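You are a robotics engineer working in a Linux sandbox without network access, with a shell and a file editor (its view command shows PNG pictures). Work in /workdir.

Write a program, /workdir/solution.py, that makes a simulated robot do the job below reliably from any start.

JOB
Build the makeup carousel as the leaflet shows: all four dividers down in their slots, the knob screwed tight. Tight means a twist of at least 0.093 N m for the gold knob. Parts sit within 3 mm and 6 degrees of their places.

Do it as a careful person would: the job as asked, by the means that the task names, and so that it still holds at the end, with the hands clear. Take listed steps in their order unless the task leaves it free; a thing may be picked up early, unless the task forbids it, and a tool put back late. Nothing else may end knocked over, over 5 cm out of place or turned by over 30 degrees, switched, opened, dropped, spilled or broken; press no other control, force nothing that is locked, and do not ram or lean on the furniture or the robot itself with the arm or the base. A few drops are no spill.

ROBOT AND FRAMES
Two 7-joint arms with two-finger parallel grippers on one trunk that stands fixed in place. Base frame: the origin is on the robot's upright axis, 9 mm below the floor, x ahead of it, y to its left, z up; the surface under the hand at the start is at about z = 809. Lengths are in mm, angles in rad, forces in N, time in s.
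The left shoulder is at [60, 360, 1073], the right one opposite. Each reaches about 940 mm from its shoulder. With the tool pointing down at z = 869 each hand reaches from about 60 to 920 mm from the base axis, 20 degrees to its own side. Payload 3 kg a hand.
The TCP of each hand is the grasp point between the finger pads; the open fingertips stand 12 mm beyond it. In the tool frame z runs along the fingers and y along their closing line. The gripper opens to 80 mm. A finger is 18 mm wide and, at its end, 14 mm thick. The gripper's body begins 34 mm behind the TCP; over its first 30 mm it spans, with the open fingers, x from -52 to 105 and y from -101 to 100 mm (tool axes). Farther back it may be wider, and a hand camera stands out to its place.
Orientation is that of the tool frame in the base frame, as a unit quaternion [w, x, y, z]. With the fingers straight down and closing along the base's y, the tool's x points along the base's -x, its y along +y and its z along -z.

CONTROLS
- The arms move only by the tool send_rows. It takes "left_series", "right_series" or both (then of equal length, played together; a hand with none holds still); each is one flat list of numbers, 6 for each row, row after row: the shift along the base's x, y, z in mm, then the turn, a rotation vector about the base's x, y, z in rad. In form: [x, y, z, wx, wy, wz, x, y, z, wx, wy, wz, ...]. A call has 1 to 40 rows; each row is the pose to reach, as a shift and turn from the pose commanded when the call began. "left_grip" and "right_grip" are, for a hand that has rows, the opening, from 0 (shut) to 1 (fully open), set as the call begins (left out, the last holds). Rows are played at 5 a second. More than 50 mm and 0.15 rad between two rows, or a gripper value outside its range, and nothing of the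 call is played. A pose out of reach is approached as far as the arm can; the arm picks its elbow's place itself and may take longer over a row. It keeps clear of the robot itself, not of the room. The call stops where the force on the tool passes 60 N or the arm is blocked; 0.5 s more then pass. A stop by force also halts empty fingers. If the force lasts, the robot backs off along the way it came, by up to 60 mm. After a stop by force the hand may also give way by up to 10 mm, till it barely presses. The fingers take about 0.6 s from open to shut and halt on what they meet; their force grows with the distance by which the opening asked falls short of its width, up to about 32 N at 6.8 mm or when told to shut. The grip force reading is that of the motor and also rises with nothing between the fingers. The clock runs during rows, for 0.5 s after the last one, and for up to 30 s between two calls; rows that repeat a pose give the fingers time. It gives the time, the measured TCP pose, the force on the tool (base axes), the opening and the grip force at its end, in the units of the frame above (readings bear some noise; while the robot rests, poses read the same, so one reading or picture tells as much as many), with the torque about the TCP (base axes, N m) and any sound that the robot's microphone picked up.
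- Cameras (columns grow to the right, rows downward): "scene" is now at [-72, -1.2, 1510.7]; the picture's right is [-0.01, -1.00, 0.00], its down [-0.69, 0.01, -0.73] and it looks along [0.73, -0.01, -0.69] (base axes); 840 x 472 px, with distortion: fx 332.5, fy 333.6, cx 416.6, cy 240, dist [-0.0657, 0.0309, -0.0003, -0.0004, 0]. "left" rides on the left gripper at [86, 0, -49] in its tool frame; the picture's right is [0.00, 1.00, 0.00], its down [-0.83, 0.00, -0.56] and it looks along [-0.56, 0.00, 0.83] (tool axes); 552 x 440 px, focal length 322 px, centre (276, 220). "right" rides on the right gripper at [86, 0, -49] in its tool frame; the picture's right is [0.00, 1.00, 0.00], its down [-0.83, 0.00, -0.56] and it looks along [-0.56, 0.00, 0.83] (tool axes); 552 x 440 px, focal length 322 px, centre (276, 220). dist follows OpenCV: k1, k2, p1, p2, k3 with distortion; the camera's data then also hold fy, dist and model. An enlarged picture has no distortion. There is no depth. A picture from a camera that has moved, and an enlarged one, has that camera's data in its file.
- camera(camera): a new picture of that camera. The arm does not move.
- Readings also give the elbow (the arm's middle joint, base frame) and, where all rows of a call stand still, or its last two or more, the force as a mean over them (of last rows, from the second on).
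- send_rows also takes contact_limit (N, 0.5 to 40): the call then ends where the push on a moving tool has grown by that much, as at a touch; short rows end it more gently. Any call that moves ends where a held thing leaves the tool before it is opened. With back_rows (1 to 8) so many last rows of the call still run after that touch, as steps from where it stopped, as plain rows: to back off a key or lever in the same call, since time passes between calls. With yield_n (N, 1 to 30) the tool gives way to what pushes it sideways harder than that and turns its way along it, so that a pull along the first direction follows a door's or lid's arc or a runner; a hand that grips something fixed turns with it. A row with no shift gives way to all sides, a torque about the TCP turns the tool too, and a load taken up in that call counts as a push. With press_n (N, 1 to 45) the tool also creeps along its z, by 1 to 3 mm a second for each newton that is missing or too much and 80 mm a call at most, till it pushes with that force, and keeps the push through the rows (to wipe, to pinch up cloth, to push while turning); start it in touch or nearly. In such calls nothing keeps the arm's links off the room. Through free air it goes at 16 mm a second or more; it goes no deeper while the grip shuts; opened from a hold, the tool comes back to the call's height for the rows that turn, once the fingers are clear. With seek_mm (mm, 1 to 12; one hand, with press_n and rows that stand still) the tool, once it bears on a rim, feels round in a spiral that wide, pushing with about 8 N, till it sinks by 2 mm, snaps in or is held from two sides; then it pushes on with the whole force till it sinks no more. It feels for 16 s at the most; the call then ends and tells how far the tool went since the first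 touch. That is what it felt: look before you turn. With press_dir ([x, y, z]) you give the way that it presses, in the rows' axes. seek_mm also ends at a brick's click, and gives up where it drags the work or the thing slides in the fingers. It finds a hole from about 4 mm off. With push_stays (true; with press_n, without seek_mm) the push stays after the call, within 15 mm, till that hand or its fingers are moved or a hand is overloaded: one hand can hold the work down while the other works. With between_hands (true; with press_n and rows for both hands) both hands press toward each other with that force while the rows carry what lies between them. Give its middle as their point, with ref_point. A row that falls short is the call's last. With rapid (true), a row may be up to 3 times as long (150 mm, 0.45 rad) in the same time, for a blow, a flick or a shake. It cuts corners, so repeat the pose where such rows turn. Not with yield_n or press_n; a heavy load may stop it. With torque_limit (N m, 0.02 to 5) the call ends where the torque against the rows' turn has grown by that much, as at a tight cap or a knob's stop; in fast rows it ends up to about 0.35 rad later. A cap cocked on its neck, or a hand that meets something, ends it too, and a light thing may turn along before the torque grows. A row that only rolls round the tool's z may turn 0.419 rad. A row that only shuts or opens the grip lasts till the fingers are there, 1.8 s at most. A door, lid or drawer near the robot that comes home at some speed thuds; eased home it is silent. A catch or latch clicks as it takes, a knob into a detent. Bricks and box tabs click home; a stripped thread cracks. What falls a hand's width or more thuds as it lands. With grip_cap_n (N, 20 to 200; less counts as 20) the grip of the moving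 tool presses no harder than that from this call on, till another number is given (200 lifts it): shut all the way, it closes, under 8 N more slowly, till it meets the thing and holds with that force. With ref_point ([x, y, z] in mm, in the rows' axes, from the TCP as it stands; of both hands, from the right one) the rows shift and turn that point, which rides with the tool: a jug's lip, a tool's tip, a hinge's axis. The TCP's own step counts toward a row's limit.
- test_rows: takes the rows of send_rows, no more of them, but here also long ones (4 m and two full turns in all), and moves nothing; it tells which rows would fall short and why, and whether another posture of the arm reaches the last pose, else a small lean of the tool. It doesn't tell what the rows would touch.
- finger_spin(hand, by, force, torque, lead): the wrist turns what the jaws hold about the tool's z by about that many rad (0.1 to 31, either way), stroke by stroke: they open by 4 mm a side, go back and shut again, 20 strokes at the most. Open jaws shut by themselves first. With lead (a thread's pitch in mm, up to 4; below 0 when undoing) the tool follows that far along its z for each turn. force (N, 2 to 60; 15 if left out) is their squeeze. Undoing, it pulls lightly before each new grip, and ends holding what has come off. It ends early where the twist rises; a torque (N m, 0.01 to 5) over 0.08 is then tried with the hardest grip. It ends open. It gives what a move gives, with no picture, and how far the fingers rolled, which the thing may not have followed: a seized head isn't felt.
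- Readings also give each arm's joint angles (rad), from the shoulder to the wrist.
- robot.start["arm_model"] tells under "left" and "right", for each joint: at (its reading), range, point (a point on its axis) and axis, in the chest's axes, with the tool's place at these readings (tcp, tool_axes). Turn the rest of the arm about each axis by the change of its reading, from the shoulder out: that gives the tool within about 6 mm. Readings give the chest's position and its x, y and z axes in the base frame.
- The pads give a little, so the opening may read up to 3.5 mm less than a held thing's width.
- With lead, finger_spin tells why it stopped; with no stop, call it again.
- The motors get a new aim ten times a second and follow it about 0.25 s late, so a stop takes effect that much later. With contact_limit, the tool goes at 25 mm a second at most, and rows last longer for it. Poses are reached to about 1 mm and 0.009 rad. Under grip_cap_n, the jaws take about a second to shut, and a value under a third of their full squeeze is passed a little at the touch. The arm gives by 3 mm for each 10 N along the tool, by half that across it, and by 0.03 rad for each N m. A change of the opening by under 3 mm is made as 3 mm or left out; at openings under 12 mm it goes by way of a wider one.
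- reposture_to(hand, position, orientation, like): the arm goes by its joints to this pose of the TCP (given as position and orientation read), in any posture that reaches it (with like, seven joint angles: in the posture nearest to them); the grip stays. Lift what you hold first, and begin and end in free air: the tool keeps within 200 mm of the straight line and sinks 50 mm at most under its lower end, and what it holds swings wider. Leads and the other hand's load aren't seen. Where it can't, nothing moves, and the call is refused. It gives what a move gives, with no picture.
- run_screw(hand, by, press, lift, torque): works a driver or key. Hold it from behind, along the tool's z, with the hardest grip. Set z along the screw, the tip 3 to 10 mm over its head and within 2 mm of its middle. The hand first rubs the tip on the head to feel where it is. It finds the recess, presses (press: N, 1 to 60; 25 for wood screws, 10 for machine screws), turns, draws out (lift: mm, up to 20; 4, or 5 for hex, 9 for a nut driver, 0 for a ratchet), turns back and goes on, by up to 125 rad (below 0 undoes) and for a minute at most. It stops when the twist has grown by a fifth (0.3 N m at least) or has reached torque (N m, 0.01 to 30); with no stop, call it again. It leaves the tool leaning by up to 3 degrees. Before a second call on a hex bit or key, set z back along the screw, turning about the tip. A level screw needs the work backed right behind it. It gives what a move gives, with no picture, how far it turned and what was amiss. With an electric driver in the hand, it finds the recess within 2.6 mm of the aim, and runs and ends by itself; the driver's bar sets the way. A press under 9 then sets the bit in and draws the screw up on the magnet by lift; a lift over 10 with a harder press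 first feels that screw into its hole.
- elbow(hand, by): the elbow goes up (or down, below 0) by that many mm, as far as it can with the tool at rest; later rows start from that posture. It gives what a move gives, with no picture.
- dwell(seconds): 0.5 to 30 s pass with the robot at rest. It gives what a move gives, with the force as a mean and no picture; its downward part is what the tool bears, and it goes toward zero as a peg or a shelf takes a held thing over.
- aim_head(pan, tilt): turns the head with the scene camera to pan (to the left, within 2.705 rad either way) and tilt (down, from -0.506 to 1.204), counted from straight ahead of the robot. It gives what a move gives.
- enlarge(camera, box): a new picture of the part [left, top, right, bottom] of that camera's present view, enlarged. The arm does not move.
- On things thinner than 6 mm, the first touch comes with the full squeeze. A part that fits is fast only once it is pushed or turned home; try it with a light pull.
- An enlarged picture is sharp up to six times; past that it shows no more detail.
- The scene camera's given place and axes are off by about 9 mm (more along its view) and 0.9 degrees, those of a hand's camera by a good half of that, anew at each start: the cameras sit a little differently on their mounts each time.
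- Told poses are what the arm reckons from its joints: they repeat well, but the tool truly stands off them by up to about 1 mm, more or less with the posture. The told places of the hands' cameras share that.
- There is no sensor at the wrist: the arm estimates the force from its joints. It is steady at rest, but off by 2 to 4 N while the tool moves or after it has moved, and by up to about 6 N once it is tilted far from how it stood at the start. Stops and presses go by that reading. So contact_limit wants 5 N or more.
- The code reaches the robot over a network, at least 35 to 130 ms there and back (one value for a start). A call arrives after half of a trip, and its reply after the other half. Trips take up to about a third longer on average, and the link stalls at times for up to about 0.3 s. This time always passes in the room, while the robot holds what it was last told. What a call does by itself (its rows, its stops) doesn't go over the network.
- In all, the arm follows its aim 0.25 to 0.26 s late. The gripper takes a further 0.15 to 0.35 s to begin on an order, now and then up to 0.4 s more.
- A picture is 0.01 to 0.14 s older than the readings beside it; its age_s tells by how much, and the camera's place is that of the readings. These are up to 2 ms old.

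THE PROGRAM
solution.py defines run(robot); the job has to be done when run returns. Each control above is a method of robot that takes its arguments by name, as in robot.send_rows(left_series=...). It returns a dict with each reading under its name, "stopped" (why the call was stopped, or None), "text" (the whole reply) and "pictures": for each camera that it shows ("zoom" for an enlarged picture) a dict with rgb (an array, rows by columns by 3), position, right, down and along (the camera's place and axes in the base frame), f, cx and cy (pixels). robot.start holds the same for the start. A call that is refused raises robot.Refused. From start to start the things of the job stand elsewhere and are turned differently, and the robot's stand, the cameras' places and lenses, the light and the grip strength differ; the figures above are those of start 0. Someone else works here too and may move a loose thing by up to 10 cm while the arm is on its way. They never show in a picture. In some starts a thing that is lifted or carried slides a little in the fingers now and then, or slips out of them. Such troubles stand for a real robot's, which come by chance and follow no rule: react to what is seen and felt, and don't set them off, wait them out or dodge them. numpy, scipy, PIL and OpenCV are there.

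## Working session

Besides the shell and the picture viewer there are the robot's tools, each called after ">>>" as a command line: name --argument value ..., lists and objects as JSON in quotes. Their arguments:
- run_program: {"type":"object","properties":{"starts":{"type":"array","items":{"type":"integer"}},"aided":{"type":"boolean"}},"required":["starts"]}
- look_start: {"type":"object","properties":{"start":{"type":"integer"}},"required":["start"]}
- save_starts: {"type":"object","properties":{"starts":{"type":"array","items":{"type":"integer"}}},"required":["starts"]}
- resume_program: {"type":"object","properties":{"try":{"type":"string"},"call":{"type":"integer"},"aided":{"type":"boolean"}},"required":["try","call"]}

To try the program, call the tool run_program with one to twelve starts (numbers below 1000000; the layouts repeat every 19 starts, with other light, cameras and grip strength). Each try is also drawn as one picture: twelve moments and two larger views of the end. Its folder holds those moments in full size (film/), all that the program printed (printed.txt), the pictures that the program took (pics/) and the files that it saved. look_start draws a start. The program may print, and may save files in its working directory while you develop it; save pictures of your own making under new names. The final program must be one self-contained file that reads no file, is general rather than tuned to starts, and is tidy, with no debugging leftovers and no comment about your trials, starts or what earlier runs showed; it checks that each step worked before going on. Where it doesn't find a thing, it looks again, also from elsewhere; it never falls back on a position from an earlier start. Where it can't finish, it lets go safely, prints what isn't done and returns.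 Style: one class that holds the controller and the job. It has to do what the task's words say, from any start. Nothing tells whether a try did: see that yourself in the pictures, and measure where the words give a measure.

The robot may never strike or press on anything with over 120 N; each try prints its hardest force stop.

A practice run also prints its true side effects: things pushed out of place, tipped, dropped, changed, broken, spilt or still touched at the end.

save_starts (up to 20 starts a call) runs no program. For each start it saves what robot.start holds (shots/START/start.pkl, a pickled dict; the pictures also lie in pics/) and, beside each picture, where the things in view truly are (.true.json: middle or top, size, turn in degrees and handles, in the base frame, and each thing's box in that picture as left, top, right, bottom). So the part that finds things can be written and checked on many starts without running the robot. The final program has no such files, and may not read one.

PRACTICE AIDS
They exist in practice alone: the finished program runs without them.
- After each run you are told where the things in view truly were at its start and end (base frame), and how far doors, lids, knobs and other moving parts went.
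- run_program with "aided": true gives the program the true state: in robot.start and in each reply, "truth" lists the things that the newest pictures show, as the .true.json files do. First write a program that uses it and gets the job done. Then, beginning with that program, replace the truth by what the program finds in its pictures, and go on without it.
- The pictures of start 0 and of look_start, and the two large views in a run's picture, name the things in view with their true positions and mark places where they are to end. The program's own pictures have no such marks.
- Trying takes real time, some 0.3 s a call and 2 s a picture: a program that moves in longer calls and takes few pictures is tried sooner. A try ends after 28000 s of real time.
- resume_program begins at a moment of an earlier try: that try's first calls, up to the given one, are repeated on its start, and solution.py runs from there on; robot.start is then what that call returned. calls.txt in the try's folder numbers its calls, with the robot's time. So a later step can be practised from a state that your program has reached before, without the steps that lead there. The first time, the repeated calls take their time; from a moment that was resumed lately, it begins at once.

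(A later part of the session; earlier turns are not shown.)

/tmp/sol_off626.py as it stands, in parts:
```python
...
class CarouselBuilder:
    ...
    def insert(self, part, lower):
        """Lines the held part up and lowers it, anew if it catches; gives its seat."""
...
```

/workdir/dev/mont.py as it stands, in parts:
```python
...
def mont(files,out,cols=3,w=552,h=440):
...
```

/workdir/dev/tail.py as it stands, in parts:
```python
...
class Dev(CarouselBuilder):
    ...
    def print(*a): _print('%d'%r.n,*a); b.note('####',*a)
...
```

```bash
cd /workdir && cat dev/p6_job.py
```

```text
    # ---------------------------------------------------------------- taking and letting go

    def shut_on(self, hand, part, width):
        self.set_opening(hand, 0)
        if not 0.8 * width - 1 < self.opening(hand) < 1.1 * width + 1.5:
            raise RuntimeError("the fingers did not close on it")

    def hold(self, hand, part):
        self.held, part.hand, part.width = part, hand, self.opening(hand)
        part.grip = np.linalg.inv(self.pose(hand)) @ part.pose

    def let_go(self):
        part, hand = self.held, self.held.hand
        self.held = part.hand = None
        self.set_opening(hand, part.width + 12)

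    def on_rod(self, part):
        """Whether a part is on the rod, and upright enough to go on down."""
        x, y, z = self.inward(self.foot.pose, part.pose[:3, 3])
        return np.hypot(x, y) < 4 and z < HEIGHT["foot"] * self.scale - 1.5 and part.pose[2, 2] > np.cos(0.2)

    def drag(self, part):
        """Pins a part that cannot be grasped under the fingertips, and slides it toward open ground."""
        skin, middle = self.skin(part.kind, part.pose), self.middle(part.kind, part.pose)
        columns = cKDTree(skin[:, :2]).query_ball_point(skin[::1 + len(skin) // 30, :2], 9)
        spots = [np.r_[skin[near, :2].mean(0), skin[near, 2].max()] for near in columns]
        pins = [(hand, self.fingertips(spot, yaw, lean), np.linalg.norm(spot - middle) / 30 + abs(lean) / 2)
                for hand in SIDE for spot in spots for yaw in self.around(12) for lean in (0, 0.4, -0.4, 0.8, -0.8)]
        pins = sorted(pins, key=lambda pin: pin[2] + self.strain(*pin[:2]))
        points = {hand: self.obstacles(hand, part) for hand in SIDE}
        for way in self.slides(part, points["left"])[:6]:
            for hand, pose, _ in pins:
                goals = [self.shift(z=90) @ pose, self.shift(z=20) @ pose, pose, self.shift(*way / 2) @ pose,
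                         self.shift(*way) @ pose]
                if (all(self.strain(hand, goal) < 1 and self.clearance(hand, goal, 0, points[hand]) > 3
                        for goal in goals) and self.in_reach(hand, goals)):
                    self.set_opening(hand, 0)
                    self.travel(hand, goals[1])
                    self.feel(hand, self.shift(z=-4) @ pose, force=6, step=2.5)
                    self.follow({hand: [self.shift(*way) @ self.pose(hand)]}, 5, press_n=8, press_dir=[0, 0, -1])
                    part.pose = self.shift(*way) @ part.pose
                    return
        raise RuntimeError("no hand can get at it")

    def pick(self, part, choice):
        """Takes a part where it lies."""
        hand, hold = choice.hand, choice.symmetry @ choice.grasp.pose
        part.tried.append(part.pose @ hold)
        self.set_opening(hand, choice.opening)
        self.travel(hand, self.backed_off(part.pose @ hold, 60))
        self.sight(hand, part)
        choice.margin /= 2
        if not self.can_take(part, choice):
            raise RuntimeError("there is less room round it than it seemed")
        goal = part.pose @ hold
        self.move(hand, self.backed_off(goal, 45), self.backed_off(goal, 28), step=12)
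        if self.feel(hand, goal) > 4:
            raise RuntimeError("something is in the fingers' way")
        self.shut_on(hand, part, choice.grasp.width)
        part.pose = part.pose @ choice.symmetry
        self.hold(hand, part)
        if not self.on_rod(part):
            self.move(hand, self.shift(z=28) @ goal, step=7)

    def hold_out(self, part):
        """Brings the held part to where the other hand can take it ready to be fitted; gives that hand's way."""
        giver, hand, hold = part.hand, OTHER[part.hand], np.linalg.inv(part.grip)
        points, takers = self.obstacles(giver), self.takers(part.kind, hold, part.width, self.fittings(hand, part))
        options = [option for taker in takers[:6] for option in self.meetings(part, taker)]
        rehearsals = itertools.count()
        for _, taker, pose in sorted(options, key=lambda option: option[0]):
            way = [pose @ taker.symmetry @ taker.grasp.pose @ self.shift(z=z) for z in (-150, -70, 12)]
            way_back = [pose @ hold @ self.shift(z=z) for z in (0, -70, -130)]
            if any(self.clearance(side, goal, 60, points) < 20 for side, goals in ((hand, way), (giver, way_back))
                   for goal in goals):
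                continue
            if next(rehearsals) > 80:
                break
            if self.in_reach(giver, way_back) and "at its end" not in self.rehearse(hand, way):
                self.travel(giver, pose @ hold)
                route = self.route(hand, way[0])
                if route and self.in_reach(hand, route + way):
                    return taker
        raise RuntimeError("the other hand cannot take it as it is held")

    def hand_over(self, part):
        """Passes a part to the other hand."""
        giver, hand, taker = part.hand, OTHER[part.hand], self.hold_out(part)
        with contextlib.suppress(RuntimeError):  # the close look that follows decides
            self.measure_grip(part, self.look_all(self.middle(part.kind, part.pose), self.radius(part.kind) + 14))
        self.set_opening(hand, taker.opening)
        hold = taker.symmetry @ taker.grasp.pose
        self.travel(hand, part.pose @ hold @ self.shift(z=-150))
        self.move(hand, part.pose @ hold @ self.shift(z=-50), step=15)
        self.sight(hand, part)
        goal = part.pose @ hold
        part.grip = np.linalg.inv(self.pose(giver)) @ part.pose
        self.settle(hand, goal @ self.shift(z=-28))
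        if self.feel(hand, goal) > 3:
            raise RuntimeError("the hands are in each other's way")
        self.held = None  # the new grip may twist it out of the old one
        try:
            self.shut_on(hand, part, taker.grasp.width)
        finally:
            self.held = part
        part.pose = part.pose @ taker.symmetry
        self.hold(hand, part)
        self.set_opening(giver, self.opening(giver) + 10)
        self.move(giver, self.pose(giver) @ self.shift(z=-130), step=10)
        self.park(giver)

    def put_down(self, part):
        goal = self.free_place(part) @ np.linalg.inv(part.grip)
        self.travel(part.hand, self.shift(z=20) @ goal)
        self.feel(part.hand, self.shift(z=-3) @ goal, force=7, step=2.5)
        self.let_go()

    def withdraw(self):
        """Frees both hands and takes them to where they wait."""
        busy = self.held.hand if self.held else None
        for hand in SIDE:
            if hand != busy and not self.waiting(hand):
                if self.opening(hand) > 1:
                    self.set_opening(hand, self.opening(hand) + 5)
                meeting = self.apart(self.pose(hand), self.pose(OTHER[hand]))[0] < 140
                pose = self.pose(hand)
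                self.follow({hand: [pose @ self.shift(z=-90) if meeting else self.backed_off(pose, 30)]}, 10)
        for hand in SIDE:
            if hand != busy:
                self.park(hand)
        if busy:
            self.put_down(self.held)
            self.withdraw()

    # ---------------------------------------------------------------- fitting

    def best_seat(self, part):
        """The seat that the hand with a part reaches most easily."""
        hand, hold, way = part.hand, np.linalg.inv(part.grip), self.way_in(part.kind)
        options = [(strain + np.dot(self.apart(seat, part.pose), (0.005, 0.15)), seat)
                   for strain, seat in self.handy_seats(hand, part, hold, part.width)]
        for _, seat in sorted(options, key=lambda option: option[0]):
            if self.in_reach(hand, [seat @ step @ hold for step in [self.shift(z=8) @ way[0], *way[1:]]]):
                return seat
        raise RuntimeError(f"the {hand} hand cannot fit it as it is held")

    def line_up(self, part):
        """Brings the held part right over its seat; gives the seat."""
        hand, over = part.hand, self.way_in(part.kind)[0]
        for _ in range(4):
            seat = self.best_seat(part)
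            goal, away = self.shift(z=8) @ seat @ over @ np.linalg.inv(part.grip), (part.pose - seat @ over)[:3, 3]
            if np.linalg.norm(away[:2]) > 170:
                low_way = self.route(hand, self.shift(*150 * self.unit(away[:2]), away[2]) @ goal)
                if low_way and self.strain(hand, low_way[-1]) < 1:
                    self.move(hand, *low_way)
            self.travel(hand, goal)
            self.measure_grip(part, self.find_stack())
            seat = min(self.seats(part.kind), key=lambda pose: self.apart(pose, part.pose)[1])
            goal = seat @ over @ np.linalg.inv(part.grip)
            if np.all(np.less(self.apart(goal, self.pose(hand)), (18, 0.15))):
                self.settle(hand, goal)
                return seat
        raise RuntimeError("it cannot be lined up")

    def insert(self, part, lower):
        """Lines the held part up and lowers it, anew if it catches; gives its seat."""
        with contextlib.suppress(RuntimeError):  # the arm may be in the way of the cameras
            self.find_stack()
        for _ in range(3):
            seat = self.line_up(part)
            start = self.pose(part.hand)
            if lower(part, seat):
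                return seat
            self.move(part.hand, self.shift(z=8) @ start, step=8)
        raise RuntimeError("it does not go in")

    def lower_ring(self, ring, seat):
        """Slips a ring down the rod as far as the hand can follow it; tells whether it went on."""
        hand, start, points = ring.hand, self.pose(ring.hand), self.obstacles(ring.hand)
        way = [self.shift(z=-depth) @ start for depth in np.arange(0, (ring.pose - seat)[2, 3] + 1, 1.5)]
        free = itertools.takewhile(lambda pose: self.gap(pose, ring.width + 12, points) > 0.5, way)
        lowest = [start, *free][-1][2, 3]
        for _ in range(3):
            before = self.pose(hand)
            short = self.feel(hand, self.shift(z=lowest - before[2, 3]) @ before, force=11)
            if short < 8 or self.apart(before, self.pose(hand))[0] < 3 or not self.on_rod(ring):
                break
        return self.inward(self.foot.pose, ring.pose[:3, 3])[2] < (SEAT["knob"] - 8) * self.scale

    def lower_divider(self, divider, seat):
        """Sets a divider into the wall's slot, then down into the hub's too; tells whether it went in."""
        _, dipped, *goals = [seat @ step @ np.linalg.inv(divider.grip) for step in self.way_in("divider")]
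        self.settle(divider.hand, dipped)
        return all(self.feel(divider.hand, goal, step=3) < slack for goal, slack in zip(goals, (4, 5, 9)))

    def lower_knob(self, knob, seat):
        """Sets the knob on the end of the thread; tells whether it went on."""
        self.feel(knob.hand, self.shift(z=4) @ seat @ np.linalg.inv(knob.grip), force=6, step=1.5)
        return self.on_rod(knob)

    def thread(self, ring):
        """Lets a ring go as far down the rod as it may be."""
        if self.on_rod(ring):
            self.lower_ring(ring, self.seats(ring.kind)[0])
        else:
            self.insert(ring, self.lower_ring)
        self.let_go()

    def slot_in(self, divider):
        seat = self.insert(divider, self.lower_divider)
        slots = [slot for slot in self.seats("divider") if self.apart(slot, seat)[0] > 20]
        if slots:
            self.bring_round(divider.hand, slots)
        self.let_go()

    def bring_round(self, hand, slots):
        """Turns the tray by the divider in a hand, till a free slot lies handy for the hand at the stands."""
        start, axis = self.shift(z=1.5) @ self.pose(hand), self.shift(*self.tray.pose[:3, 3])
        fetcher = self.nearer_hand(self.outward(self.board.pose, (*STANDS[0], 0)))
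        points, hold = self.obstacles(hand, self.tray, *self.dividers), self.grasps("divider")[0].pose
        options = [(2, [])]

        def effort(side, pose):
            return self.strain(side, pose) if self.clearance(side, pose, 16, points) > 1 else 1

        for step in (-0.07, 0.07):
            turns = [axis @ self.turn(z=step * n) @ np.linalg.inv(axis) for n in range(45)]
            for n, turn in enumerate(itertools.takewhile(lambda turn: effort(hand, turn @ start) < 0.8, turns)):
                options.append((min(effort(fetcher, turn @ slot @ hold) for slot in slots) + 0.003 * n, turns[:n + 1]))
        for _, turns in sorted(options, key=lambda option: option[0]):
            if len(turns) < 2:
                return
            if self.in_reach(hand, [turn @ start for turn in turns[::4] + turns[-1:]]):
                self.play({hand: [turn @ start for turn in turns]})
                return self.turn_tray_to(turns[-1] @ self.tray.pose)

    def centre_on(self, hand, knob):
        """Brings the open fingers round the knob on the rod; tells how far the knob is from its seat."""
        pictures = self.look_all(self.middle("knob", knob.pose), 36)
        guesses = self.search("knob", [knob.pose], (6, 6, 8), pictures, 1.0, count=2, cover=self.others(knob))
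        if not self.confirm(knob, guesses, pictures, (2, 2, 2, 0, 0, 0), least=0.5, first=2.5):
            knob.seen = False
            raise RuntimeError("it is not on the rod")
        grasp = next(grasp for grasp in self.grasps("knob") if grasp.final)
        yaw = self.unfold(hand, self.pose(hand))[5]
        self.settle(hand, self.shift(*(knob.pose @ grasp.pose)[:3, 3]) @ self.tool(yaw))
        return knob.pose[2, 3] - self.seats("knob")[0][2, 3]

    def steady(self, hand):
        """Presses on a divider with shut fingers, so that the foot stays put; tells whether it could."""
        with contextlib.suppress(RuntimeError):  # the arm may be in the way of the cameras
            self.find_stack()
        for way in itertools.islice(self.ways_to_press(hand), 3):
            with contextlib.suppress(RuntimeError):
                self.set_opening(hand, 0)
                self.travel(hand, way[0])
                self.move(hand, way[-1], step=12)
                if self.feel(hand, self.shift(z=-14) @ way[-1], force=6, step=1.5) > 2:
                    self.call("send_rows", **{hand + "_series": [0.0] * 30}, press_n=10, press_dir=[0, 0, -1],
                              push_stays=True)
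                    return True
            self.stand_off(hand)
        return False

    def stand_off(self, hand):
        """Takes shut fingers out from under the small tray, and the hand to where it waits."""
        lifted = self.shift(z=10) @ self.pose(hand)
        if self.apart(lifted, self.tray.pose)[0] < 170:
            self.follow({hand: [lifted, lifted @ self.shift(z=-130)]}, 10)
        self.park(hand)

    def screw(self, knob):
        """Spins the knob down the thread, then tightens it while the other hand holds the carousel."""
        hand = knob.hand
        if not self.on_rod(knob):
            self.insert(knob, self.lower_knob)
        self.held = knob.hand = None
        for _ in range(8):
            stopped = self.call("finger_spin", hand=hand, by=12, force=15, torque=0.06, lead=PITCH)
            left = self.centre_on(hand, knob)
            if stopped:
                break
        if left > TOLERANCE:
            self.call("finger_spin", hand=hand, by=-6, lead=-PITCH)
            raise RuntimeError("it does not run down the thread")
        steadied = self.steady(OTHER[hand])
        for torque in TORQUES:
            if not self.tight:
                self.centre_on(hand, knob)
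                stopped = self.call("finger_spin", hand=hand, by=2, force=30, torque=torque, lead=PITCH)
                self.tight = "torque asked for" in (stopped or "")
        if steadied:
            self.stand_off(OTHER[hand])
        if not self.tight:
            raise RuntimeError("it does not come tight")

    # ---------------------------------------------------------------- the job

    def inspect(self, part, pictures):
        """Whether a part sits in its place in the carousel."""
        kind = part.kind
        seats = self.seats(kind)[:4 if kind == "divider" else 1]
        half, skews = self.entry(kind) / 2, (0, -0.12, 0.12) if kind == "divider" else (0,)
        poses = [seat @ self.shift(z=half) @ self.turn(z=skew) for seat in seats for skew in skews]
        guesses = self.search(kind, poses, (7.5 * any(skews), 7.5 * any(skews), half), pictures, 1.5, count=3)
        if not self.confirm(part, seats + guesses, pictures, (1, 1, 3, 0.03, 0.03, 0.03), least=0.5, first=2.5):
            return False
        part.seen = True
        if part is self.tray:
            part.pose = self.fit_ribs(part.pose, pictures, self.others(part))
        seat = min(seats, key=lambda seat: self.apart(part.pose, seat)[0])
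        distance, angle = self.apart(part.pose, seat)
        angle = angle if kind == "divider" else np.arccos(min(part.pose[2, 2], 1))
        return distance < TOLERANCE and angle < 0.08 and (kind != "knob" or self.tight)

    def find_kit(self):
        """Surveys the counter, each time from other places, till the board and the foot are found."""
        for attempt in range(4):
            try:
                return self.survey(attempt)
            except RuntimeError as mishap:
                print(f"survey: {mishap}")
        raise RuntimeError("the kit could not be found")

    def add(self, part):
        """Fits one part, starting afresh after each mishap."""
        fit = {"divider": self.slot_in, "knob": self.screw}.get(part.kind, self.thread)
        for _ in range(ATTEMPTS):
            try:
                self.withdraw()
                pictures = self.find_stack()
                if part.tried and self.inspect(part, pictures):
                    part.fitted = True
                    return
                lost = part.tried and not part.seen
                pictures = self.take_stock()
                if lost or not part.seen:
                    self.hunt(part, pictures)
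                choice = self.choose(part)
                if choice is None:
                    self.drag(part)
                    continue
                self.pick(part, choice)
                if not choice.grasp.final:
                    self.hand_over(part)
                fit(part)
            except (RuntimeError, self.robot.Refused) as mishap:
                print(f"{part.kind}: {mishap}")
                if part.misses == len(SEARCH_SIDES):
                    break
        raise RuntimeError(f"the {part.kind} could not be fitted")

    def give_up(self):
        """Leaves the hands empty and, if they can get there, clear of the work."""
        for _ in range(2):
            try:
                return self.withdraw()
            except (RuntimeError, self.robot.Refused):
                if self.held:
                    self.feel(self.held.hand, self.shift(z=-300) @ self.pose(self.held.hand), step=8)
                    self.let_go()

    def build(self):
        try:
            self.find_kit()
            for part in self.parts[1:]:
                self.add(part)
            print("The carousel is built and its knob is tight.")
        except (RuntimeError, self.robot.Refused) as mishap:
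            missing = ", ".join(part.kind for part in self.parts if not part.fitted)
            print(f"Stopped: {mishap}. Not done: {missing}.")
            self.give_up()


def run(robot):
    CarouselBuilder(robot).build()
```

```bash
cd /workdir && cat dev/rec.py dev/tail.py dev/lg.sh dev/res.py; echo ----; cat dev/replay.py; echo ---; cat dev/mont.py; echo ---; cat dev/fault.py; cat dev/py
```

```text
import pickle as _pickle
class Rec:
    """dev only: records replies (without pixels) for offline replay"""
    def __init__(s, robot):
        s.r = robot; s.start = robot.start; s.Refused = robot.Refused; s.log = [('start', {}, s.strip(robot.start))]; s.truth = {}; s.n = 0; s.npic = 0
        s.last_truth = robot.start.get('truth')
    def strip(s, r):
        r = dict(r); r['pictures'] = {k: {a: b for a, b in v.items() if a != 'rgb'} for k, v in r.get('pictures', {}).items()}; return r
    def __getattr__(s, name):
        def f(**kw):
            r = getattr(s.r, name)(**kw); s.n += 1; s.npic += len(r.get('pictures', {}))
            s.log.append((name, kw, s.strip(r))); s.last_truth = r.get('truth', s.last_truth)
            odd = [l[:150] for l in r['text'].split('\n') if l.startswith(('heard', 'left hand', 'right hand'))]
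            if odd and name != 'test_rows': print('   !!', s.n, odd)
            return r
        return f
    def save(s): _pickle.dump(s.log, open('log.pkl', 'wb'))


import time as _time, traceback as _tb
_N={'carousel foot':'foot','steel bearing':'bearing','large carousel tray':'large tray','gold spacer':'spacer','small carousel tray':'small tray','pink lipstick plate':'plate','pink divider':'divider','gold knob':'knob'}
class Dev(CarouselBuilder):
    LOG=[]
    def note(s,*a): s.LOG.append('%d/%d %.0fs '%(s.robot.n,s.robot.npic,s.state['clock'])+' '.join(str(np.round(x,2).tolist()) if isinstance(x,(float,np.ndarray,np.floating)) else str(x) for x in a))
    def err(s,part):
        T=[t for t in s.robot.last_truth or [] if _N.get(t['name'])==part.kind]
        if not T: return ''
        m=s.middle(part.kind,part.pose); t=min(T,key=lambda t:np.linalg.norm(m-t['centre']))
        return 'err %s tilt %.0f/%s'%((m-t['centre']).round(1).tolist(),np.degrees(np.arccos(min(1,part.pose[2,2]))),t['tilt'])
    def best_fit(s,*a,**k):
        r=super().best_fit(*a,**k); s.last=r[0]; return r
    def confirm(s,part,g,pics,*a,**k):
        import sys; r=super().confirm(part,g,pics,*a,**k); who=sys._getframe(1).f_code.co_name
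        if who!='take_stock' or not r or s.last<0.68: s.note('  confirm',who,part.kind,r,float(s.last),len(pics),s.err(part) if r else '')
        return r
    def feel(s,hand,goal,**k):
        r=super().feel(hand,goal,**k); s.note('  feel short',r,s.state[hand+'_force'],'STOP' if s.state['stopped'] else ''); return r
    def choose(s,part):
        t=_time.time(); c=super().choose(part)
        if c is None: s.note('choose NONE',part.kind,s.inward(s.board.pose,s.middle(part.kind,part.pose)),part.pose[2,:3],s.err(part)); return
        u=s.unfold(c.hand,part.pose@c.symmetry@c.grasp.pose)
        s.note('choose',part.kind,c.hand,'final',c.grasp.final,'cost',c.cost,'open',c.opening,u,'cpu',_time.time()-t); return c
    def measure_grip(s,part,p):
        g=part.grip; super().measure_grip(part,p); m=s.middle(part.kind,part.grip)
        s.note('  grip',m,'d',m-s.middle(part.kind,g),np.degrees(s.rotvec(part.grip@np.linalg.inv(g))),s.opening(part.hand))
    def call(s,control,**k):
        r=super().call(control,**k)
        if control!='send_rows' or (r and 'contact_limit' not in k): s.note('  ',control,r)
        return r
    def centre_on(s,h,k):
        r=super().centre_on(h,k); s.note('  left',r); return r
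    def inspect(s,part,p):
        r=super().inspect(part,p); S=s.seats(part.kind); q=min(S,key=lambda q:s.apart(q,part.pose)[0]); s.note('inspect',part.kind,r,s.inward(q,part.pose[:3,3])); return r
    def gauge(s,*a,**k):
        super().gauge(*a,**k); s.note('gauge',s.scale*100,s.foot.pose[:3,3],s.err(s.foot))
    def take_stock(s):
        t=_time.time(); r=super().take_stock(); s.snap(); return r
    def hunt(s,part,p):
        t=_time.process_time(); s.snap(); super().hunt(part,p); s.note('hunted cpu',_time.process_time()-t); s.snap()
    def snap(s):
        d={k:v for k,v in vars(s).items() if k not in('robot','shapes','state')}; s.robot.states[s.robot.n]=_pickle.dumps(d)
_print=print
def run(robot):
    global print
    r=Rec(robot); r.states={}; b=Dev(r); b.LOG=[]; t=_time.process_time()
    def print(*a): _print('%d'%r.n,*a); b.note('####',*a)
    try: b.build()
    except Exception: _print(_tb.format_exc()[-900:])
    finally:
        r.save(); open('log.txt','w').write('\n'.join(b.LOG)+'\n'); _pickle.dump(r.states,open('states.pkl','wb')); T=max([x[2]['truth'] for x in r.log if x[2].get('truth')][-4:] or [[]],key=len); _print([(t['name'],t['tilt']) for t in T if t['name'] in _N and t['tilt']>2],'cpu',round(_time.process_time()-t),'pics',r.npic,'MB',__import__('resource').getrusage(0).ru_maxrss//1024)
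#!/bin/bash
# short view of a log
grep "False\|####\|DROP\|NONE\|final False\|STOP\|hunt.*True" /workdir/runs/$1/log.txt | grep -v "inspect\|take_stock" | cut -c1-${2:-150}
"""res.py RUN CALL [body.py]: builds solution.py for resume_program at a snapshot call (prints the snapshots near it)"""
import pickle,sys,base64,zlib,os
run,call=sys.argv[1],int(sys.argv[2]); st=pickle.load(open(f'/workdir/runs/{run}/states.pkl','rb')); log=pickle.load(open(f'/workdir/runs/{run}/log.pkl','rb'))
k=max(k for k in st if k<=call); state={}
for n,kw,r in log[:k+1]:
    if n not in('camera','enlarge','test_rows'): state.update(r)
state['pictures']=log[0][2]['pictures']; d=pickle.loads(st[k]); d.pop('fixtures')
blob=base64.b85encode(zlib.compress(pickle.dumps((d,state))))
open('/tmp/extra.py','w').write(f'''

import base64 as _b64, zlib as _z
_D,_S=_pickle.loads(_z.decompress(_b64.b85decode({blob!r})))
for _c,_p in _S['pictures'].items(): _p['rgb']=np.zeros((472,840,3) if _c=='scene' else (440,552,3),np.uint8)
UNTIL={os.environ.get('UNTIL')!r}
class Resumed(Dev):
    def find_kit(s):
        s.robot.start=_S; s.robot.log[0]=('start',{{}},s.robot.strip(_S)); s.state=dict(_S); fresh=vars(s.parts[0]); vars(s).update(_D); s.dividers=s.parts[3:7]; s.count=0
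        for p in s.parts: vars(p).update({{k:v for k,v in fresh.items() if k not in vars(p)}})
        s.map_fixtures()
    def add(s,part):
        if part.fitted: return
        s.count+=1
        if UNTIL and s.count>int(UNTIL): raise RuntimeError('practice ends')
        super().add(part)
Dev=Resumed
'''+(open(sys.argv[3]).read() if len(sys.argv)>3 else ''))
os.system('sh /workdir/dev/mk.sh /tmp/extra.py'); print('resume',run,'at call',k)
----
"""replay a logged run against the present code, as long as the calls agree in name"""
from off import *
class Replay:
    Refused=type('Refused',(Exception,),{})
    def __init__(s,log): s.log=log; s.start=log[0][2]; s.n=0
    def __getattr__(s,name):
        def f(**k):
            s.n+=1; n,kw,r=s.log[s.n]
            assert n==name,(s.n,n,name)
            return r
        return f
---
import sys,cv2,numpy as np
def mont(files,out,cols=3,w=552,h=440):
    ims=[]
    for f in files:
        im=cv2.imread(f) if isinstance(f,str) else f
        k=min(w/im.shape[1],h/im.shape[0]); im=cv2.resize(im,None,fx=k,fy=k,interpolation=cv2.INTER_AREA)
        c=np.zeros((h,w,3),np.uint8); c[:im.shape[0],:im.shape[1]]=im[:h,:w]
        if isinstance(f,str): cv2.putText(c,f.split('/')[-1][:-4],(3,14),0,0.5,(0,255,255),1)
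        ims.append(c)
    while len(ims)%cols: ims.append(np.zeros((h,w,3),np.uint8))
    cv2.imwrite(out,np.vstack([np.hstack(ims[i:i+cols]) for i in range(0,len(ims),cols)]))
if __name__=='__main__':
    cols,w=int(sys.argv[1]),int(sys.argv[2])
    mont(sys.argv[3:],'/tmp/m.png',cols,w,int(w*0.8))
---


# dev only: practise the recoveries by letting parts fall on the way
import random as _random
class Faulty(Dev):
    def move(s,hand,*goals,step=35.0):
        p=s.held
        if not hasattr(s,'rng'): s.rng=_random.Random(int(s.robot.start['left_position'][0]*10)+SEED); s.dropped=[]
        if p and p.hand==hand and p.kind in KINDS and step>30 and not any(p is q for q in s.dropped) and s.apart(s.pose(hand),goals[-1])[0]>40 and s.rng.random()<CHANCE:
            s.dropped.append(p); path=[q for a,b in zip([s.pose(hand),*goals],goals) for q in s.leg(hand,a,b,25)]
            k=s.rng.randrange(len(path)); s.play({hand:path[:k+1]}); s.note('DROP',p.kind,s.inward(s.board.pose,p.pose[:3,3])); s.set_opening(hand,p.width+10)
            s.held=p.hand=None; p.seen=False; raise RuntimeError('let fall for practice')
        super().move(hand,*goals,step=step)
    def add(s,part):
        if part.kind==UNTIL: raise RuntimeError('practice ends')
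        super().add(part)
Dev=Faulty
#!/bin/sh
cd /workdir/dev; PYTHONPATH=/workdir/dev:$PYTHONPATH python3 "$@"
```

```bash
cd /workdir && python3 - <<'E'
import glob,sys
sys.path.insert(0,'dev')
from mont import mont
d='runs/035_start212/'
calls=[l.split() for l in open(d+'calls.txt')]
pc=[c for c in calls if c[3] in('camera','enlarge')]
pics=sorted(p for p in glob.glob(d+'pics/*.png') if '/000_' not in p)
print(len(pc),len(pics))
m={int(c[0]):p for c,p in zip(pc,pics)}
print({k:v[-12:] for k,v in m.items() if 160<k<205})
mont([m[k] for k in (163,171,175,180,185,186,187,190,201)],'/tmp/m.png',3,500,380)
E
cat dev/p4_find.py
```

```text
241 241
{163: '190_zoom.png', 164: '191_zoom.png', 165: '192_zoom.png', 166: '193_zoom.png', 167: '194_zoom.png', 168: '195_zoom.png', 171: '199_zoom.png', 173: '201_zoom.png', 175: '203_zoom.png', 180: '209_zoom.png', 185: '214_zoom.png', 186: '215_zoom.png', 187: '216_zoom.png', 188: '217_zoom.png', 189: '218_zoom.png', 190: '219_zoom.png', 201: '231_zoom.png', 202: '232_zoom.png', 203: '233_zoom.png', 204: '234_zoom.png'}
    # ---------------------------------------------------------------- finding things

    def viewpoint(self, hand, point, yaw, distance, lean=0.15):
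        """The tool pose from which a hand's camera has a point in the middle of its picture."""
        aim = self.outward(self.mount[hand], (0, 0, distance))
        return self.shift(*point) @ self.tool(yaw, lean) @ self.shift(*-aim)

    def find_board(self, overview, pictures):
        """Finds the board roughly, and takes its colour as each camera's reference."""
        guesses = [self.shift(*self.gaze_point()) @ self.turn(z=yaw) for yaw in np.linspace(-0.4, 0.4, 33)]
        guesses = self.search("board", guesses, (220, 260, 0), overview, 9, count=4, cover=())
        score, self.board.pose = self.best_fit("board", guesses, pictures, (20, 20, 15, 0, 0, 0.03), first=16)
        if score < 0.35:
            raise RuntimeError("the work board is not to be seen")
        for camera in self.tint:
            self.tint[camera] = np.median(np.vstack([self.board_hues(p) for p in pictures if p.camera == camera]), 0)
        for picture in pictures:
            picture.cache.clear()

    def gauge(self, pictures, first=4.0):
        """Measures the kit's size and the board's height by the foot and the large tray."""
        scales, start = [], self.scale
        for part in (self.tray, self.foot):
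            self.scale = start
            part.pose = self.fit(part.kind, part.pose, pictures, (3, 3, 3, 0, 0, 0), first=first, sizing=0.03)
            part.seen = self.score(part.kind, part.pose, pictures) > LIKELY
            scales += [self.scale] * int(part.seen)
        if not self.foot.seen:
            raise RuntimeError("the foot is not to be seen")
        self.scale = np.mean(scales)
        self.foot.pose = self.fit("foot", self.foot.pose, pictures, (3, 3, 3, 0, 0, 0), first=1.5)
        self.board.pose[2, 3] += self.foot.pose[2, 3] - self.ground(self.foot.pose[:3, 3])

    def leaflet(self):
        lower, upper = np.array(LEAFLET, float)
        edge = np.linspace(lower, upper, 20)
        return self.outward(self.board.pose, np.linspace(edge, edge * (1, -1, 1), 25).reshape(-1, 3))

    def map_fixtures(self):
        rim = self.along_lines(self.board_outline(), 4)[:, :3] - (0, 0, 4)
        fixed = [self.box_points(RAILS, 4) * self.scale, rim * self.scale, self.box_points(KEEP_CLEAR, 18)]
        self.fixtures = np.vstack([self.outward(self.board.pose, np.vstack(fixed)), self.leaflet()])

    def survey(self, attempt):
        """Calibrates the cameras, then finds the board and the foot."""
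        pictures = self.calibration_pictures(attempt)
        self.calibrate(pictures)
        self.rest_joints = {hand: list(self.state[hand + "_joint angles"]) for hand in SIDE}
        pictures = [self.look("scene", self.gaze_point(), 340), *pictures[2:-2]]
        overview = pictures[:1 + 2 * attempt]
        self.find_board(overview, pictures)
        for part in (self.tray, self.foot):
            guesses = self.search(part.kind, [self.board.pose], (160, 480, 0), overview, 5, count=3)
            guesses = [self.search(part.kind, [guess], (20, 12, 16), pictures, 4)[0] for guess in guesses]
            part.pose = self.best_fit(part.kind, guesses, pictures, (8, 8, 8, 0, 0, 0))[1]
        self.gauge(pictures)
        turned = [self.board.pose @ self.turn(z=yaw) for yaw in np.linspace(-0.03, 0.03, 11)]
        guess = self.search("board", turned, (20, 40, 0), pictures, 3)[0]
        self.board.pose = self.fit("board", guess, pictures, (5, 5, 0, 0, 0, 0.01))
        self.map_fixtures()
        for divider, stand in zip(self.dividers, STANDS):
            divider.pose = self.board.pose @ self.shift(*np.multiply(stand, self.scale)) @ self.turn(z=PI / 2)
            divider.seen = True
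        middle = self.outward(self.foot.pose, (0, 0, 70))
        pictures = [self.look("scene", middle, 130)]
        for hand, side in SIDE.items():
            for yaw in (0.3, 1.5):
                self.travel(hand, self.viewpoint(hand, middle, -side * yaw, 260, lean=0.1))
                pictures.append(self.look(hand, middle, 125))
            self.park(hand)
        self.gauge(pictures, first=2.5)
        self.foot.fitted = True

    def possible(self, part, poses):
        """Those of a part's poses that are on the counter, off the fixtures and not another part's."""
        twins = [self.middle(other.kind, other.pose) for other in self.others(part) if other.kind == part.kind]

        def sound(pose):
            middle = self.middle(part.kind, pose)
            return (all(np.linalg.norm(middle - twin) > 12 for twin in twins)
                    and self.skin(part.kind, pose)[:, 2].min() > self.board.pose[2, 3] - BOARD[2] - 5
                    and self.box_distance(KEEP_CLEAR, self.inward(self.board.pose, [middle]))[0] > 8)

        return list(filter(sound, poses))

    def inversion(self, pose, pictures, cover):
        """How strongly the pictures of a divider's face show its cut corners at what a pose takes for its underside."""
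        evidence = 0.0
        for picture, (sign, guess) in itertools.product(pictures, ((-1, pose), (1, pose @ self.flip("divider")))):
            if abs(self.unit(self.inward(pose, picture.pose[:3, 3]))[1]) > 0.3:
                shown = self.search("divider", [guess], (4, 4, 0), [picture], 0.6, cover=cover, axes=picture.pose)[0]
                evidence += sign * self.score("corners", shown, [picture], cover)
        return evidence

    def confirm(self, part, guesses, pictures, freedom, least=LIKELY, **how):
        """Takes the guess that fits best as a part's pose, if it is good enough; tells whether it was."""
        guesses, cover = self.possible(part, guesses), self.others(part)
        score, pose = self.best_fit(part.kind, guesses, pictures, freedom, cover, **how)
        if part.kind == "divider" and score > least - 0.2 and self.inversion(pose, pictures, cover) > 0.2 * part.seen:
            score, pose = self.best_fit(part.kind, [pose @ self.flip(part.kind)], pictures, freedom, cover, **how)
        if score > least:
            part.pose = pose
        return score > least

    def find_stack(self):
        """Measures where the carousel stands and how its large tray is turned; gives pictures that agree on it."""
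        middle, level, anchor = self.outward(self.foot.pose, (0, 0, 100)), (3, 3, 0, 0, 0, 0), self.tray
        pictures, before = self.look_all(middle, 130), anchor.pose if anchor.fitted else self.seats(anchor.kind)[0]
        if not (anchor.fitted or anchor.tried and not anchor.hand and self.confirm(anchor, [before], pictures, level)):
            anchor, before = self.foot, self.foot.pose
        if not self.confirm(anchor, [anchor.pose], pictures, level):
            guesses = self.search(anchor.kind, [anchor.pose], (140, 140, 0), self.look_all(middle, 230), 3, count=4)
            pictures = self.look_all(middle + (guesses[0] - before)[:3, 3], 130)
            if not self.confirm(anchor, guesses, pictures, level, least=0.5):
                raise RuntimeError("the carousel is not to be seen")
        self.register(anchor, pictures)
        moved = self.shift(*(anchor.pose - before)[:3, 3])
        for part in self.parts:
            if part.fitted and part is not anchor:
                part.pose = moved @ part.pose
        if anchor is self.tray:
            self.turn_tray_to(self.fit_ribs(self.tray.pose, pictures, self.others(self.tray)))
            self.foot.pose = self.fit("foot", self.foot.pose, pictures, (1, 1, 0, 0, 0, 0), self.others(self.foot),
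                                      first=1.5)
        return pictures

    def register(self, anchor, pictures):
        """Places a part as the loaded hand's camera sees it, and shifts the other cameras till they agree."""
        loaded, cover = self.held.hand if self.held else None, self.others(anchor)
        for picture in sorted(pictures, key=lambda picture: picture.camera != loaded):
            guesses = [anchor.pose, *self.search(anchor.kind, [anchor.pose], (4, 4, 0), [picture], 0.7, cover=cover)]
            freedom = (1.5, 1.5, 0 if picture.camera == loaded else 1.5, 0, 0, 0)
            score, shown = self.best_fit(anchor.kind, guesses, [picture], freedom, cover, first=1.5)
            if score > LIKELY and picture.camera == loaded:
                anchor.pose = shown
            elif score > LIKELY:
                picture.pose = self.shift(*(anchor.pose - shown)[:3, 3]) @ picture.pose

    def turn_tray_to(self, pose):
        """Notes a new pose of the large tray, and of the dividers that stand in it."""
        change = pose @ np.linalg.inv(self.tray.pose)
        for part in (self.tray, *self.dividers):
            if part.fitted or part is self.tray:
                part.pose = change @ part.pose

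    def attitudes(self, kind, tips, rolls=(0,)):
        """Poses of a part about its middle, tipped by each of the angles toward every side."""
        centred = self.shift(*-self.middle(kind, np.eye(4)))
        return [self.turn(z=yaw) @ self.turn(x=tip) @ self.turn(y=roll) @ centred for tip in tips for roll in rolls
                for yaw in self.around(40 if kind == "divider" else 1 + int(27 * abs(np.sin(tip))))]

    def unexplained(self, part, pictures):
        """The pictures without the known parts of a part's colour."""
        alike = [self.skin(other.kind, other.pose) for other in self.others(part)
                 if COLOUR[other.kind] == COLOUR[part.kind]]
        return [self.painted_over(picture, alike) for picture in pictures]

    def candidates(self, part, pictures):
        """Likely poses of a part at rest on the board or beside it."""
        poses = [self.board.pose @ self.shift(z=-self.skin(part.kind, pose)[:, 2].min()) @ pose
                 for pose in self.attitudes(part.kind, RESTING.get(part.kind, [0]))]
        return self.search(part.kind, poses, (190, 560, 0), self.unexplained(part, pictures), 2.0, count=8,
                           most=500 if len(poses) > 1 else None)

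    def take_stock(self):
        """Finds the loose parts anew with the head's camera; gives its pictures."""
        pictures = [self.look("scene", self.outward(self.board.pose, (10, y, 10)), 140) for y in (-350, 0, 340)]
        loose = [part for part in self.parts if not (part.fitted or part.seen and self.on_rod(part))]
        for part in loose:
            before = part.pose
            part.seen = part.seen and self.confirm(part, [part.pose], pictures, (3, 3, 0, 0, 0, 0.03), least=0.43)
            if self.apart(before, part.pose)[0] < 3:
                part.pose = before
        for part in loose:
            part.seen = part.seen or self.confirm(part, self.candidates(part, pictures), pictures,
                                                  (3, 3, 0, 0.05, 0.05, 0.1), least=SURE)
        return pictures

    def make_out(self, part, likely, spot, views):
        """Finds a part in close views of a spot: in one of the likely poses, or else however it lies."""
        freedom = (4, 4, 4, 0.15, 0.15, 0.15)
        if self.confirm(part, likely, views, freedom, least=0.85):
            return True
        poses = self.attitudes(part.kind, *TUMBLED.get(part.kind, [(0, 0.15, 0.3, 0.45, 0.6)]))
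        guesses = self.search(part.kind, [self.shift(*spot) @ pose for pose in poses], (114, 114, 39),
                              self.unexplained(part, views), 3, count=10, most=300 if part.kind in TUMBLED else 5000)
        if part.kind != "divider":
            rod_tip = self.shift(*self.seats("knob")[0][:3, 3])
            guesses += self.search(part.kind, [rod_tip @ pose for pose in poses], (12, 12, 24), views, 3)
        return self.confirm(part, guesses + likely, views, freedom, least=SURE)

    def close_views(self, spot, sides):
        """Pictures of a spot from the nearer hand, at these angles and as close as it gets, and from the head."""
        hand, views = self.nearer_hand(spot), []
        for yaw in self.slack_yaw(hand, spot) + SIDE[hand] * np.array(sides):
            with contextlib.suppress(RuntimeError):
                self.travel(hand, self.viewpoint(hand, spot, yaw, 280, lean=0))
            views.append(self.look(hand, spot, 120))
        self.park(hand)
        return [*views, self.look("scene", spot, 110)]

    def hunt(self, part, pictures):
        """Looks for a part from close by: at likely places, on the carousel, then all along the board."""
        likely = self.possible(part, [part.pose, *self.candidates(part, pictures)])[:3]
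        spots = [np.r_[self.middle(part.kind, pose)[:2], self.board.pose[2, 3] + 35] for pose in likely]
        spots += [*self.outward(self.foot.pose, [(0, 0, 35), (0, 0, 135)]),
                  *self.outward(self.board.pose, self.grid([20], np.linspace(480, -480, 7), [35]))]
        visited = [np.zeros(3)]
        for spot in spots:
            if cdist([spot], visited).min() < 50:
                continue
            visited.append(spot)
            views = self.close_views(spot, SEARCH_SIDES[part.misses])
            part.seen = self.make_out(part, likely, spot, views)
            if part.seen:
                for twin in self.parts:
                    twin.seen = twin.seen or twin.kind == part.kind and self.make_out(twin, [twin.pose], spot, views)
                return
        part.misses += 1
        raise RuntimeError("it is not to be seen")

    def sight(self, hand, part):
        """Measures a part with the camera of the hand that is about to take it."""
        kind, cover = part.kind, self.others(part)
        pictures = [self.look(camera, self.middle(kind, part.pose), self.radius(kind) + 16)
                    for camera in SIDE if camera in (hand, part.hand)]
        guesses = [part.pose] + [self.search(kind, [part.pose], (15, 15, height), pictures, 1.5, cover=cover)[0]
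                                 for height in (0, 9)]
        if not self.confirm(part, guesses, pictures, (4, 4, 4, 0.05, 0.05, 0.05), least=0.55, trust=0.15, first=2.5):
            part.seen = bool(part.hand)
            raise RuntimeError("it is no longer where it was")
        middle = self.middle(kind, part.pose)
        up = part.pose[:3, :3] @ self.unit(np.rint(0.55 * part.pose[2, :3]))
        level = self.shift(*middle) @ self.swing(up).T @ self.shift(*-middle) @ part.pose
        level[2, 3] += self.ground(middle) - self.skin(kind, level)[:, 2].min()
        if np.all(np.less(self.apart(level, part.pose), (3, 0.05))):
            part.pose = self.fit(kind, level, pictures, (3, 3, 0.3, 0, 0, 0.03), cover, first=1.5)
        if part is self.tray:
            part.pose = self.fit_ribs(part.pose, pictures, ())

    def measure_grip(self, part, pictures):
        """Measures how a part sits in the fingers, between which it may have slid or pivoted."""
        pads, guesses = self.pose(part.hand), [part.pose]
        for angles, count in (([0], 1), (np.linspace(-0.6, 0.6, 17), 3)):
            pivoted = [pads @ self.turn(y=angle) @ part.grip for angle in angles]
            guesses += self.search(part.kind, pivoted, (15, 0, 15), pictures, 1.5, count, cover=(), axes=pads)
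        freedom = (2, 0.3, 2, 0.01, 0.04, 0.01)
        if not self.confirm(part, guesses, pictures, freedom, least=0.5, trust=0.15, frame=pads, first=2.5):
            raise RuntimeError("it does not sit well in the fingers")
        outside = [picture for picture in pictures if picture.camera != part.hand]
        part.pose = self.fit(part.kind, part.pose, outside, (1, 1, 1, 0, 0, 0), self.others(part), first=2.5)
        part.grip = np.linalg.inv(pads) @ part.pose
```

View /tmp/m.png

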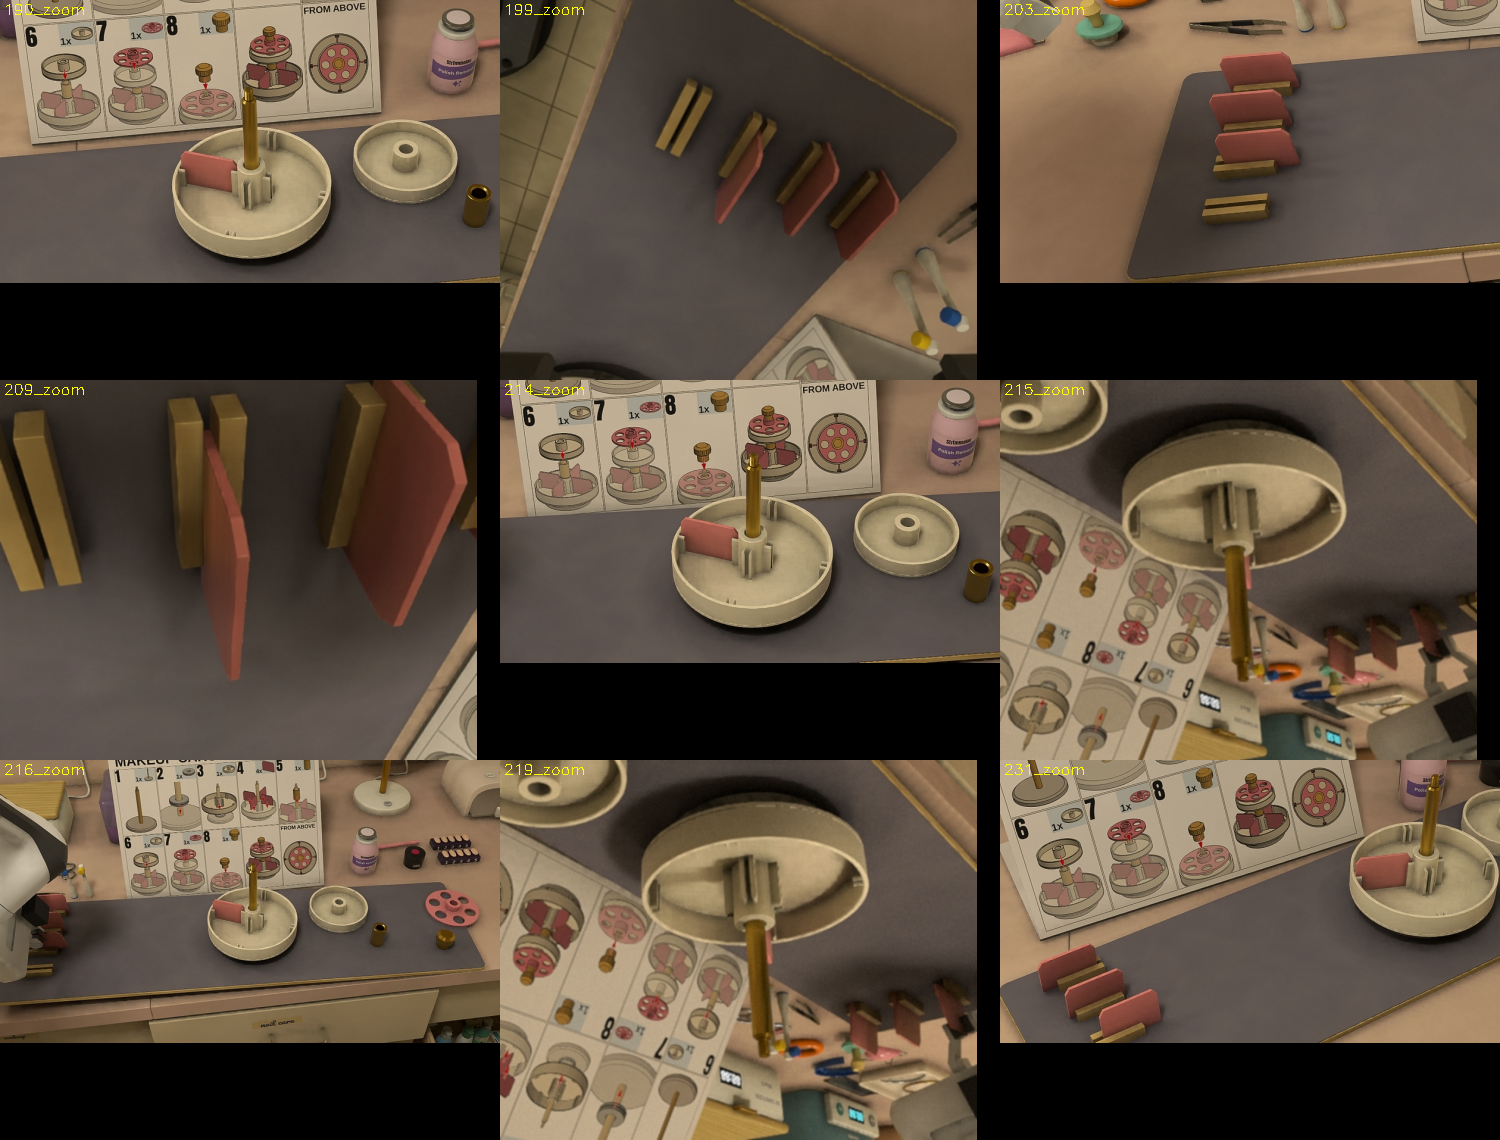

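```bash
cd /workdir && python3 - <<'E'
import glob,sys
sys.path.insert(0,'dev')
from mont import mont
d='runs/035_start212/'
calls=[l.split() for l in open(d+'calls.txt')]
pc=[c for c in calls if c[3] in('camera','enlarge')]
pics=sorted(p for p in glob.glob(d+'pics/*.png') if '/000_' not in p)
m={int(c[0]):p for c,p in zip(pc,pics)}
print({k:v[-12:-4] for k,v in m.items() if 105<k<170})
mont([m[k] for k in (146,151,156,157,168,173)],'/tmp/m.png',3,520,400)
E
```

```text
{106: '126_zoom', 111: '132_zoom', 116: '137_zoom', 117: '138_zoom', 121: '143_zoom', 122: '144_left', 123: '145_zoom', 138: '162_zoom', 139: '163_zoom', 140: '164_zoom', 141: '165_zoom', 142: '167_zoom', 143: '168_zoom', 144: '169_zoom', 145: '170_zoom', 146: '171_zoom', 151: '177_zoom', 156: '182_zoom', 157: '183_zoom', 163: '190_zoom', 164: '191_zoom', 165: '192_zoom', 166: '193_zoom', 167: '194_zoom', 168: '195_zoom'}
```

View /tmp/m.png

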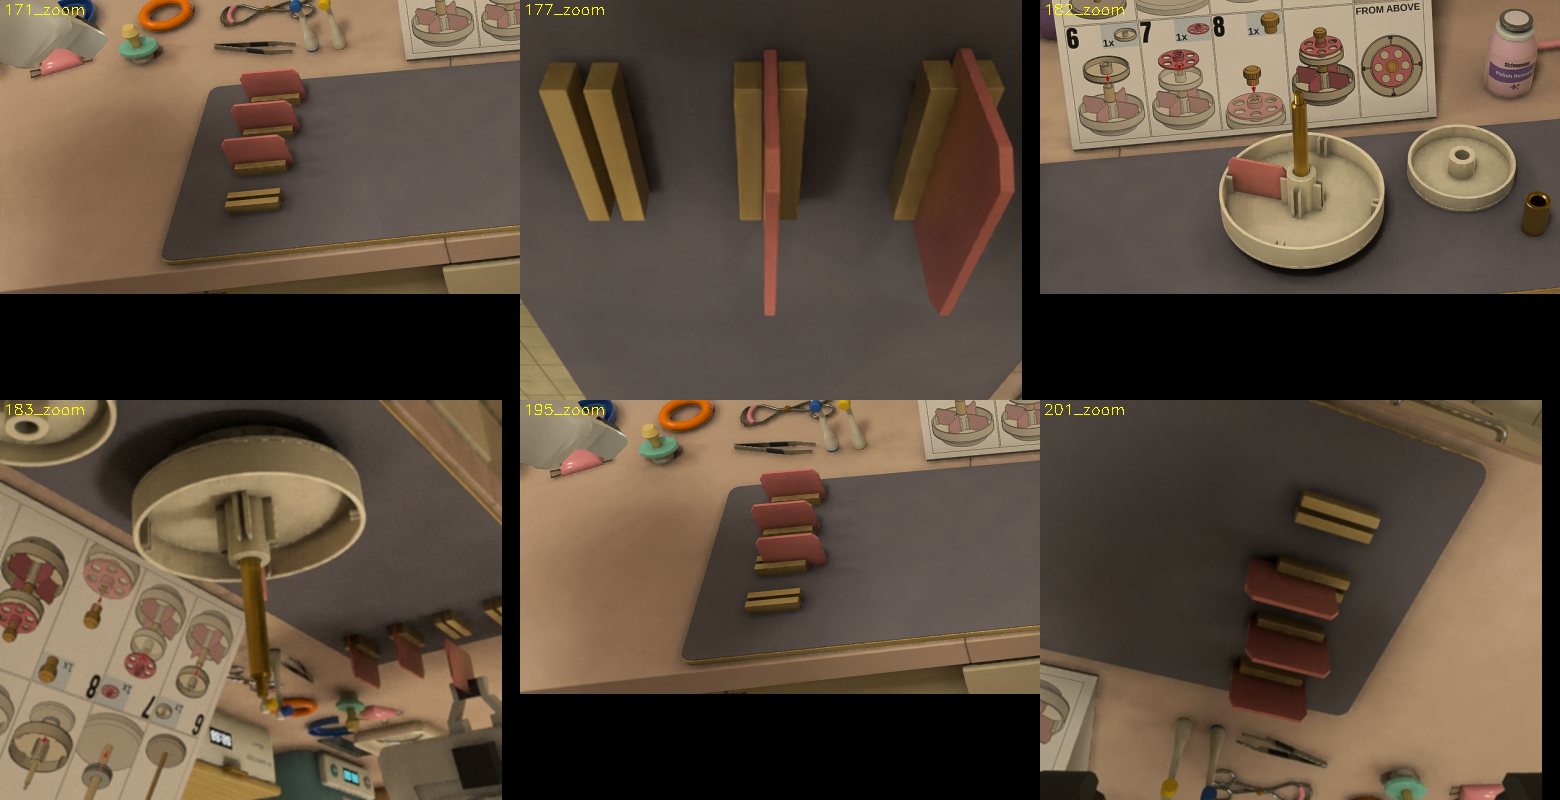

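```bash
cd /workdir && cat > solution.py <<'E'
import numpy as np
def run(robot):
    def show(tag,r):
        T={t['name']+str(i):(np.round(t['centre'],1).tolist(),t.get('tilt'),t.get('turn')) for i,t in enumerate(r.get('truth',[])) if t['name'] in('carousel foot','carousel work board') or (t['name']=='pink divider' and abs(t['centre'][0]-559)<25)}
        print(tag,r['left_position'],r['left_force'],r['left_moment'],r['left_opening'],r.get('stopped'),T)
    show('start',robot.start)
    show('dwell',robot.dwell(seconds=0.5))
    show('cam',{**robot.start,**robot.camera(camera='scene')})
    for i in range(7):
        r=robot.send_rows(left_series=[0,0,4,0,0,0]*2); show('up',r)
    show('cam',{**r,**robot.camera(camera='scene')})
    robot.enlarge(camera='scene',box=[200,220,380,320])
    for i in range(3):
        r=robot.send_rows(left_series=[0,0,8,0,0,0]*2); show('up',r)
    show('cam',{**r,**robot.camera(camera='scene')})
E
```

```text
(no output)
```

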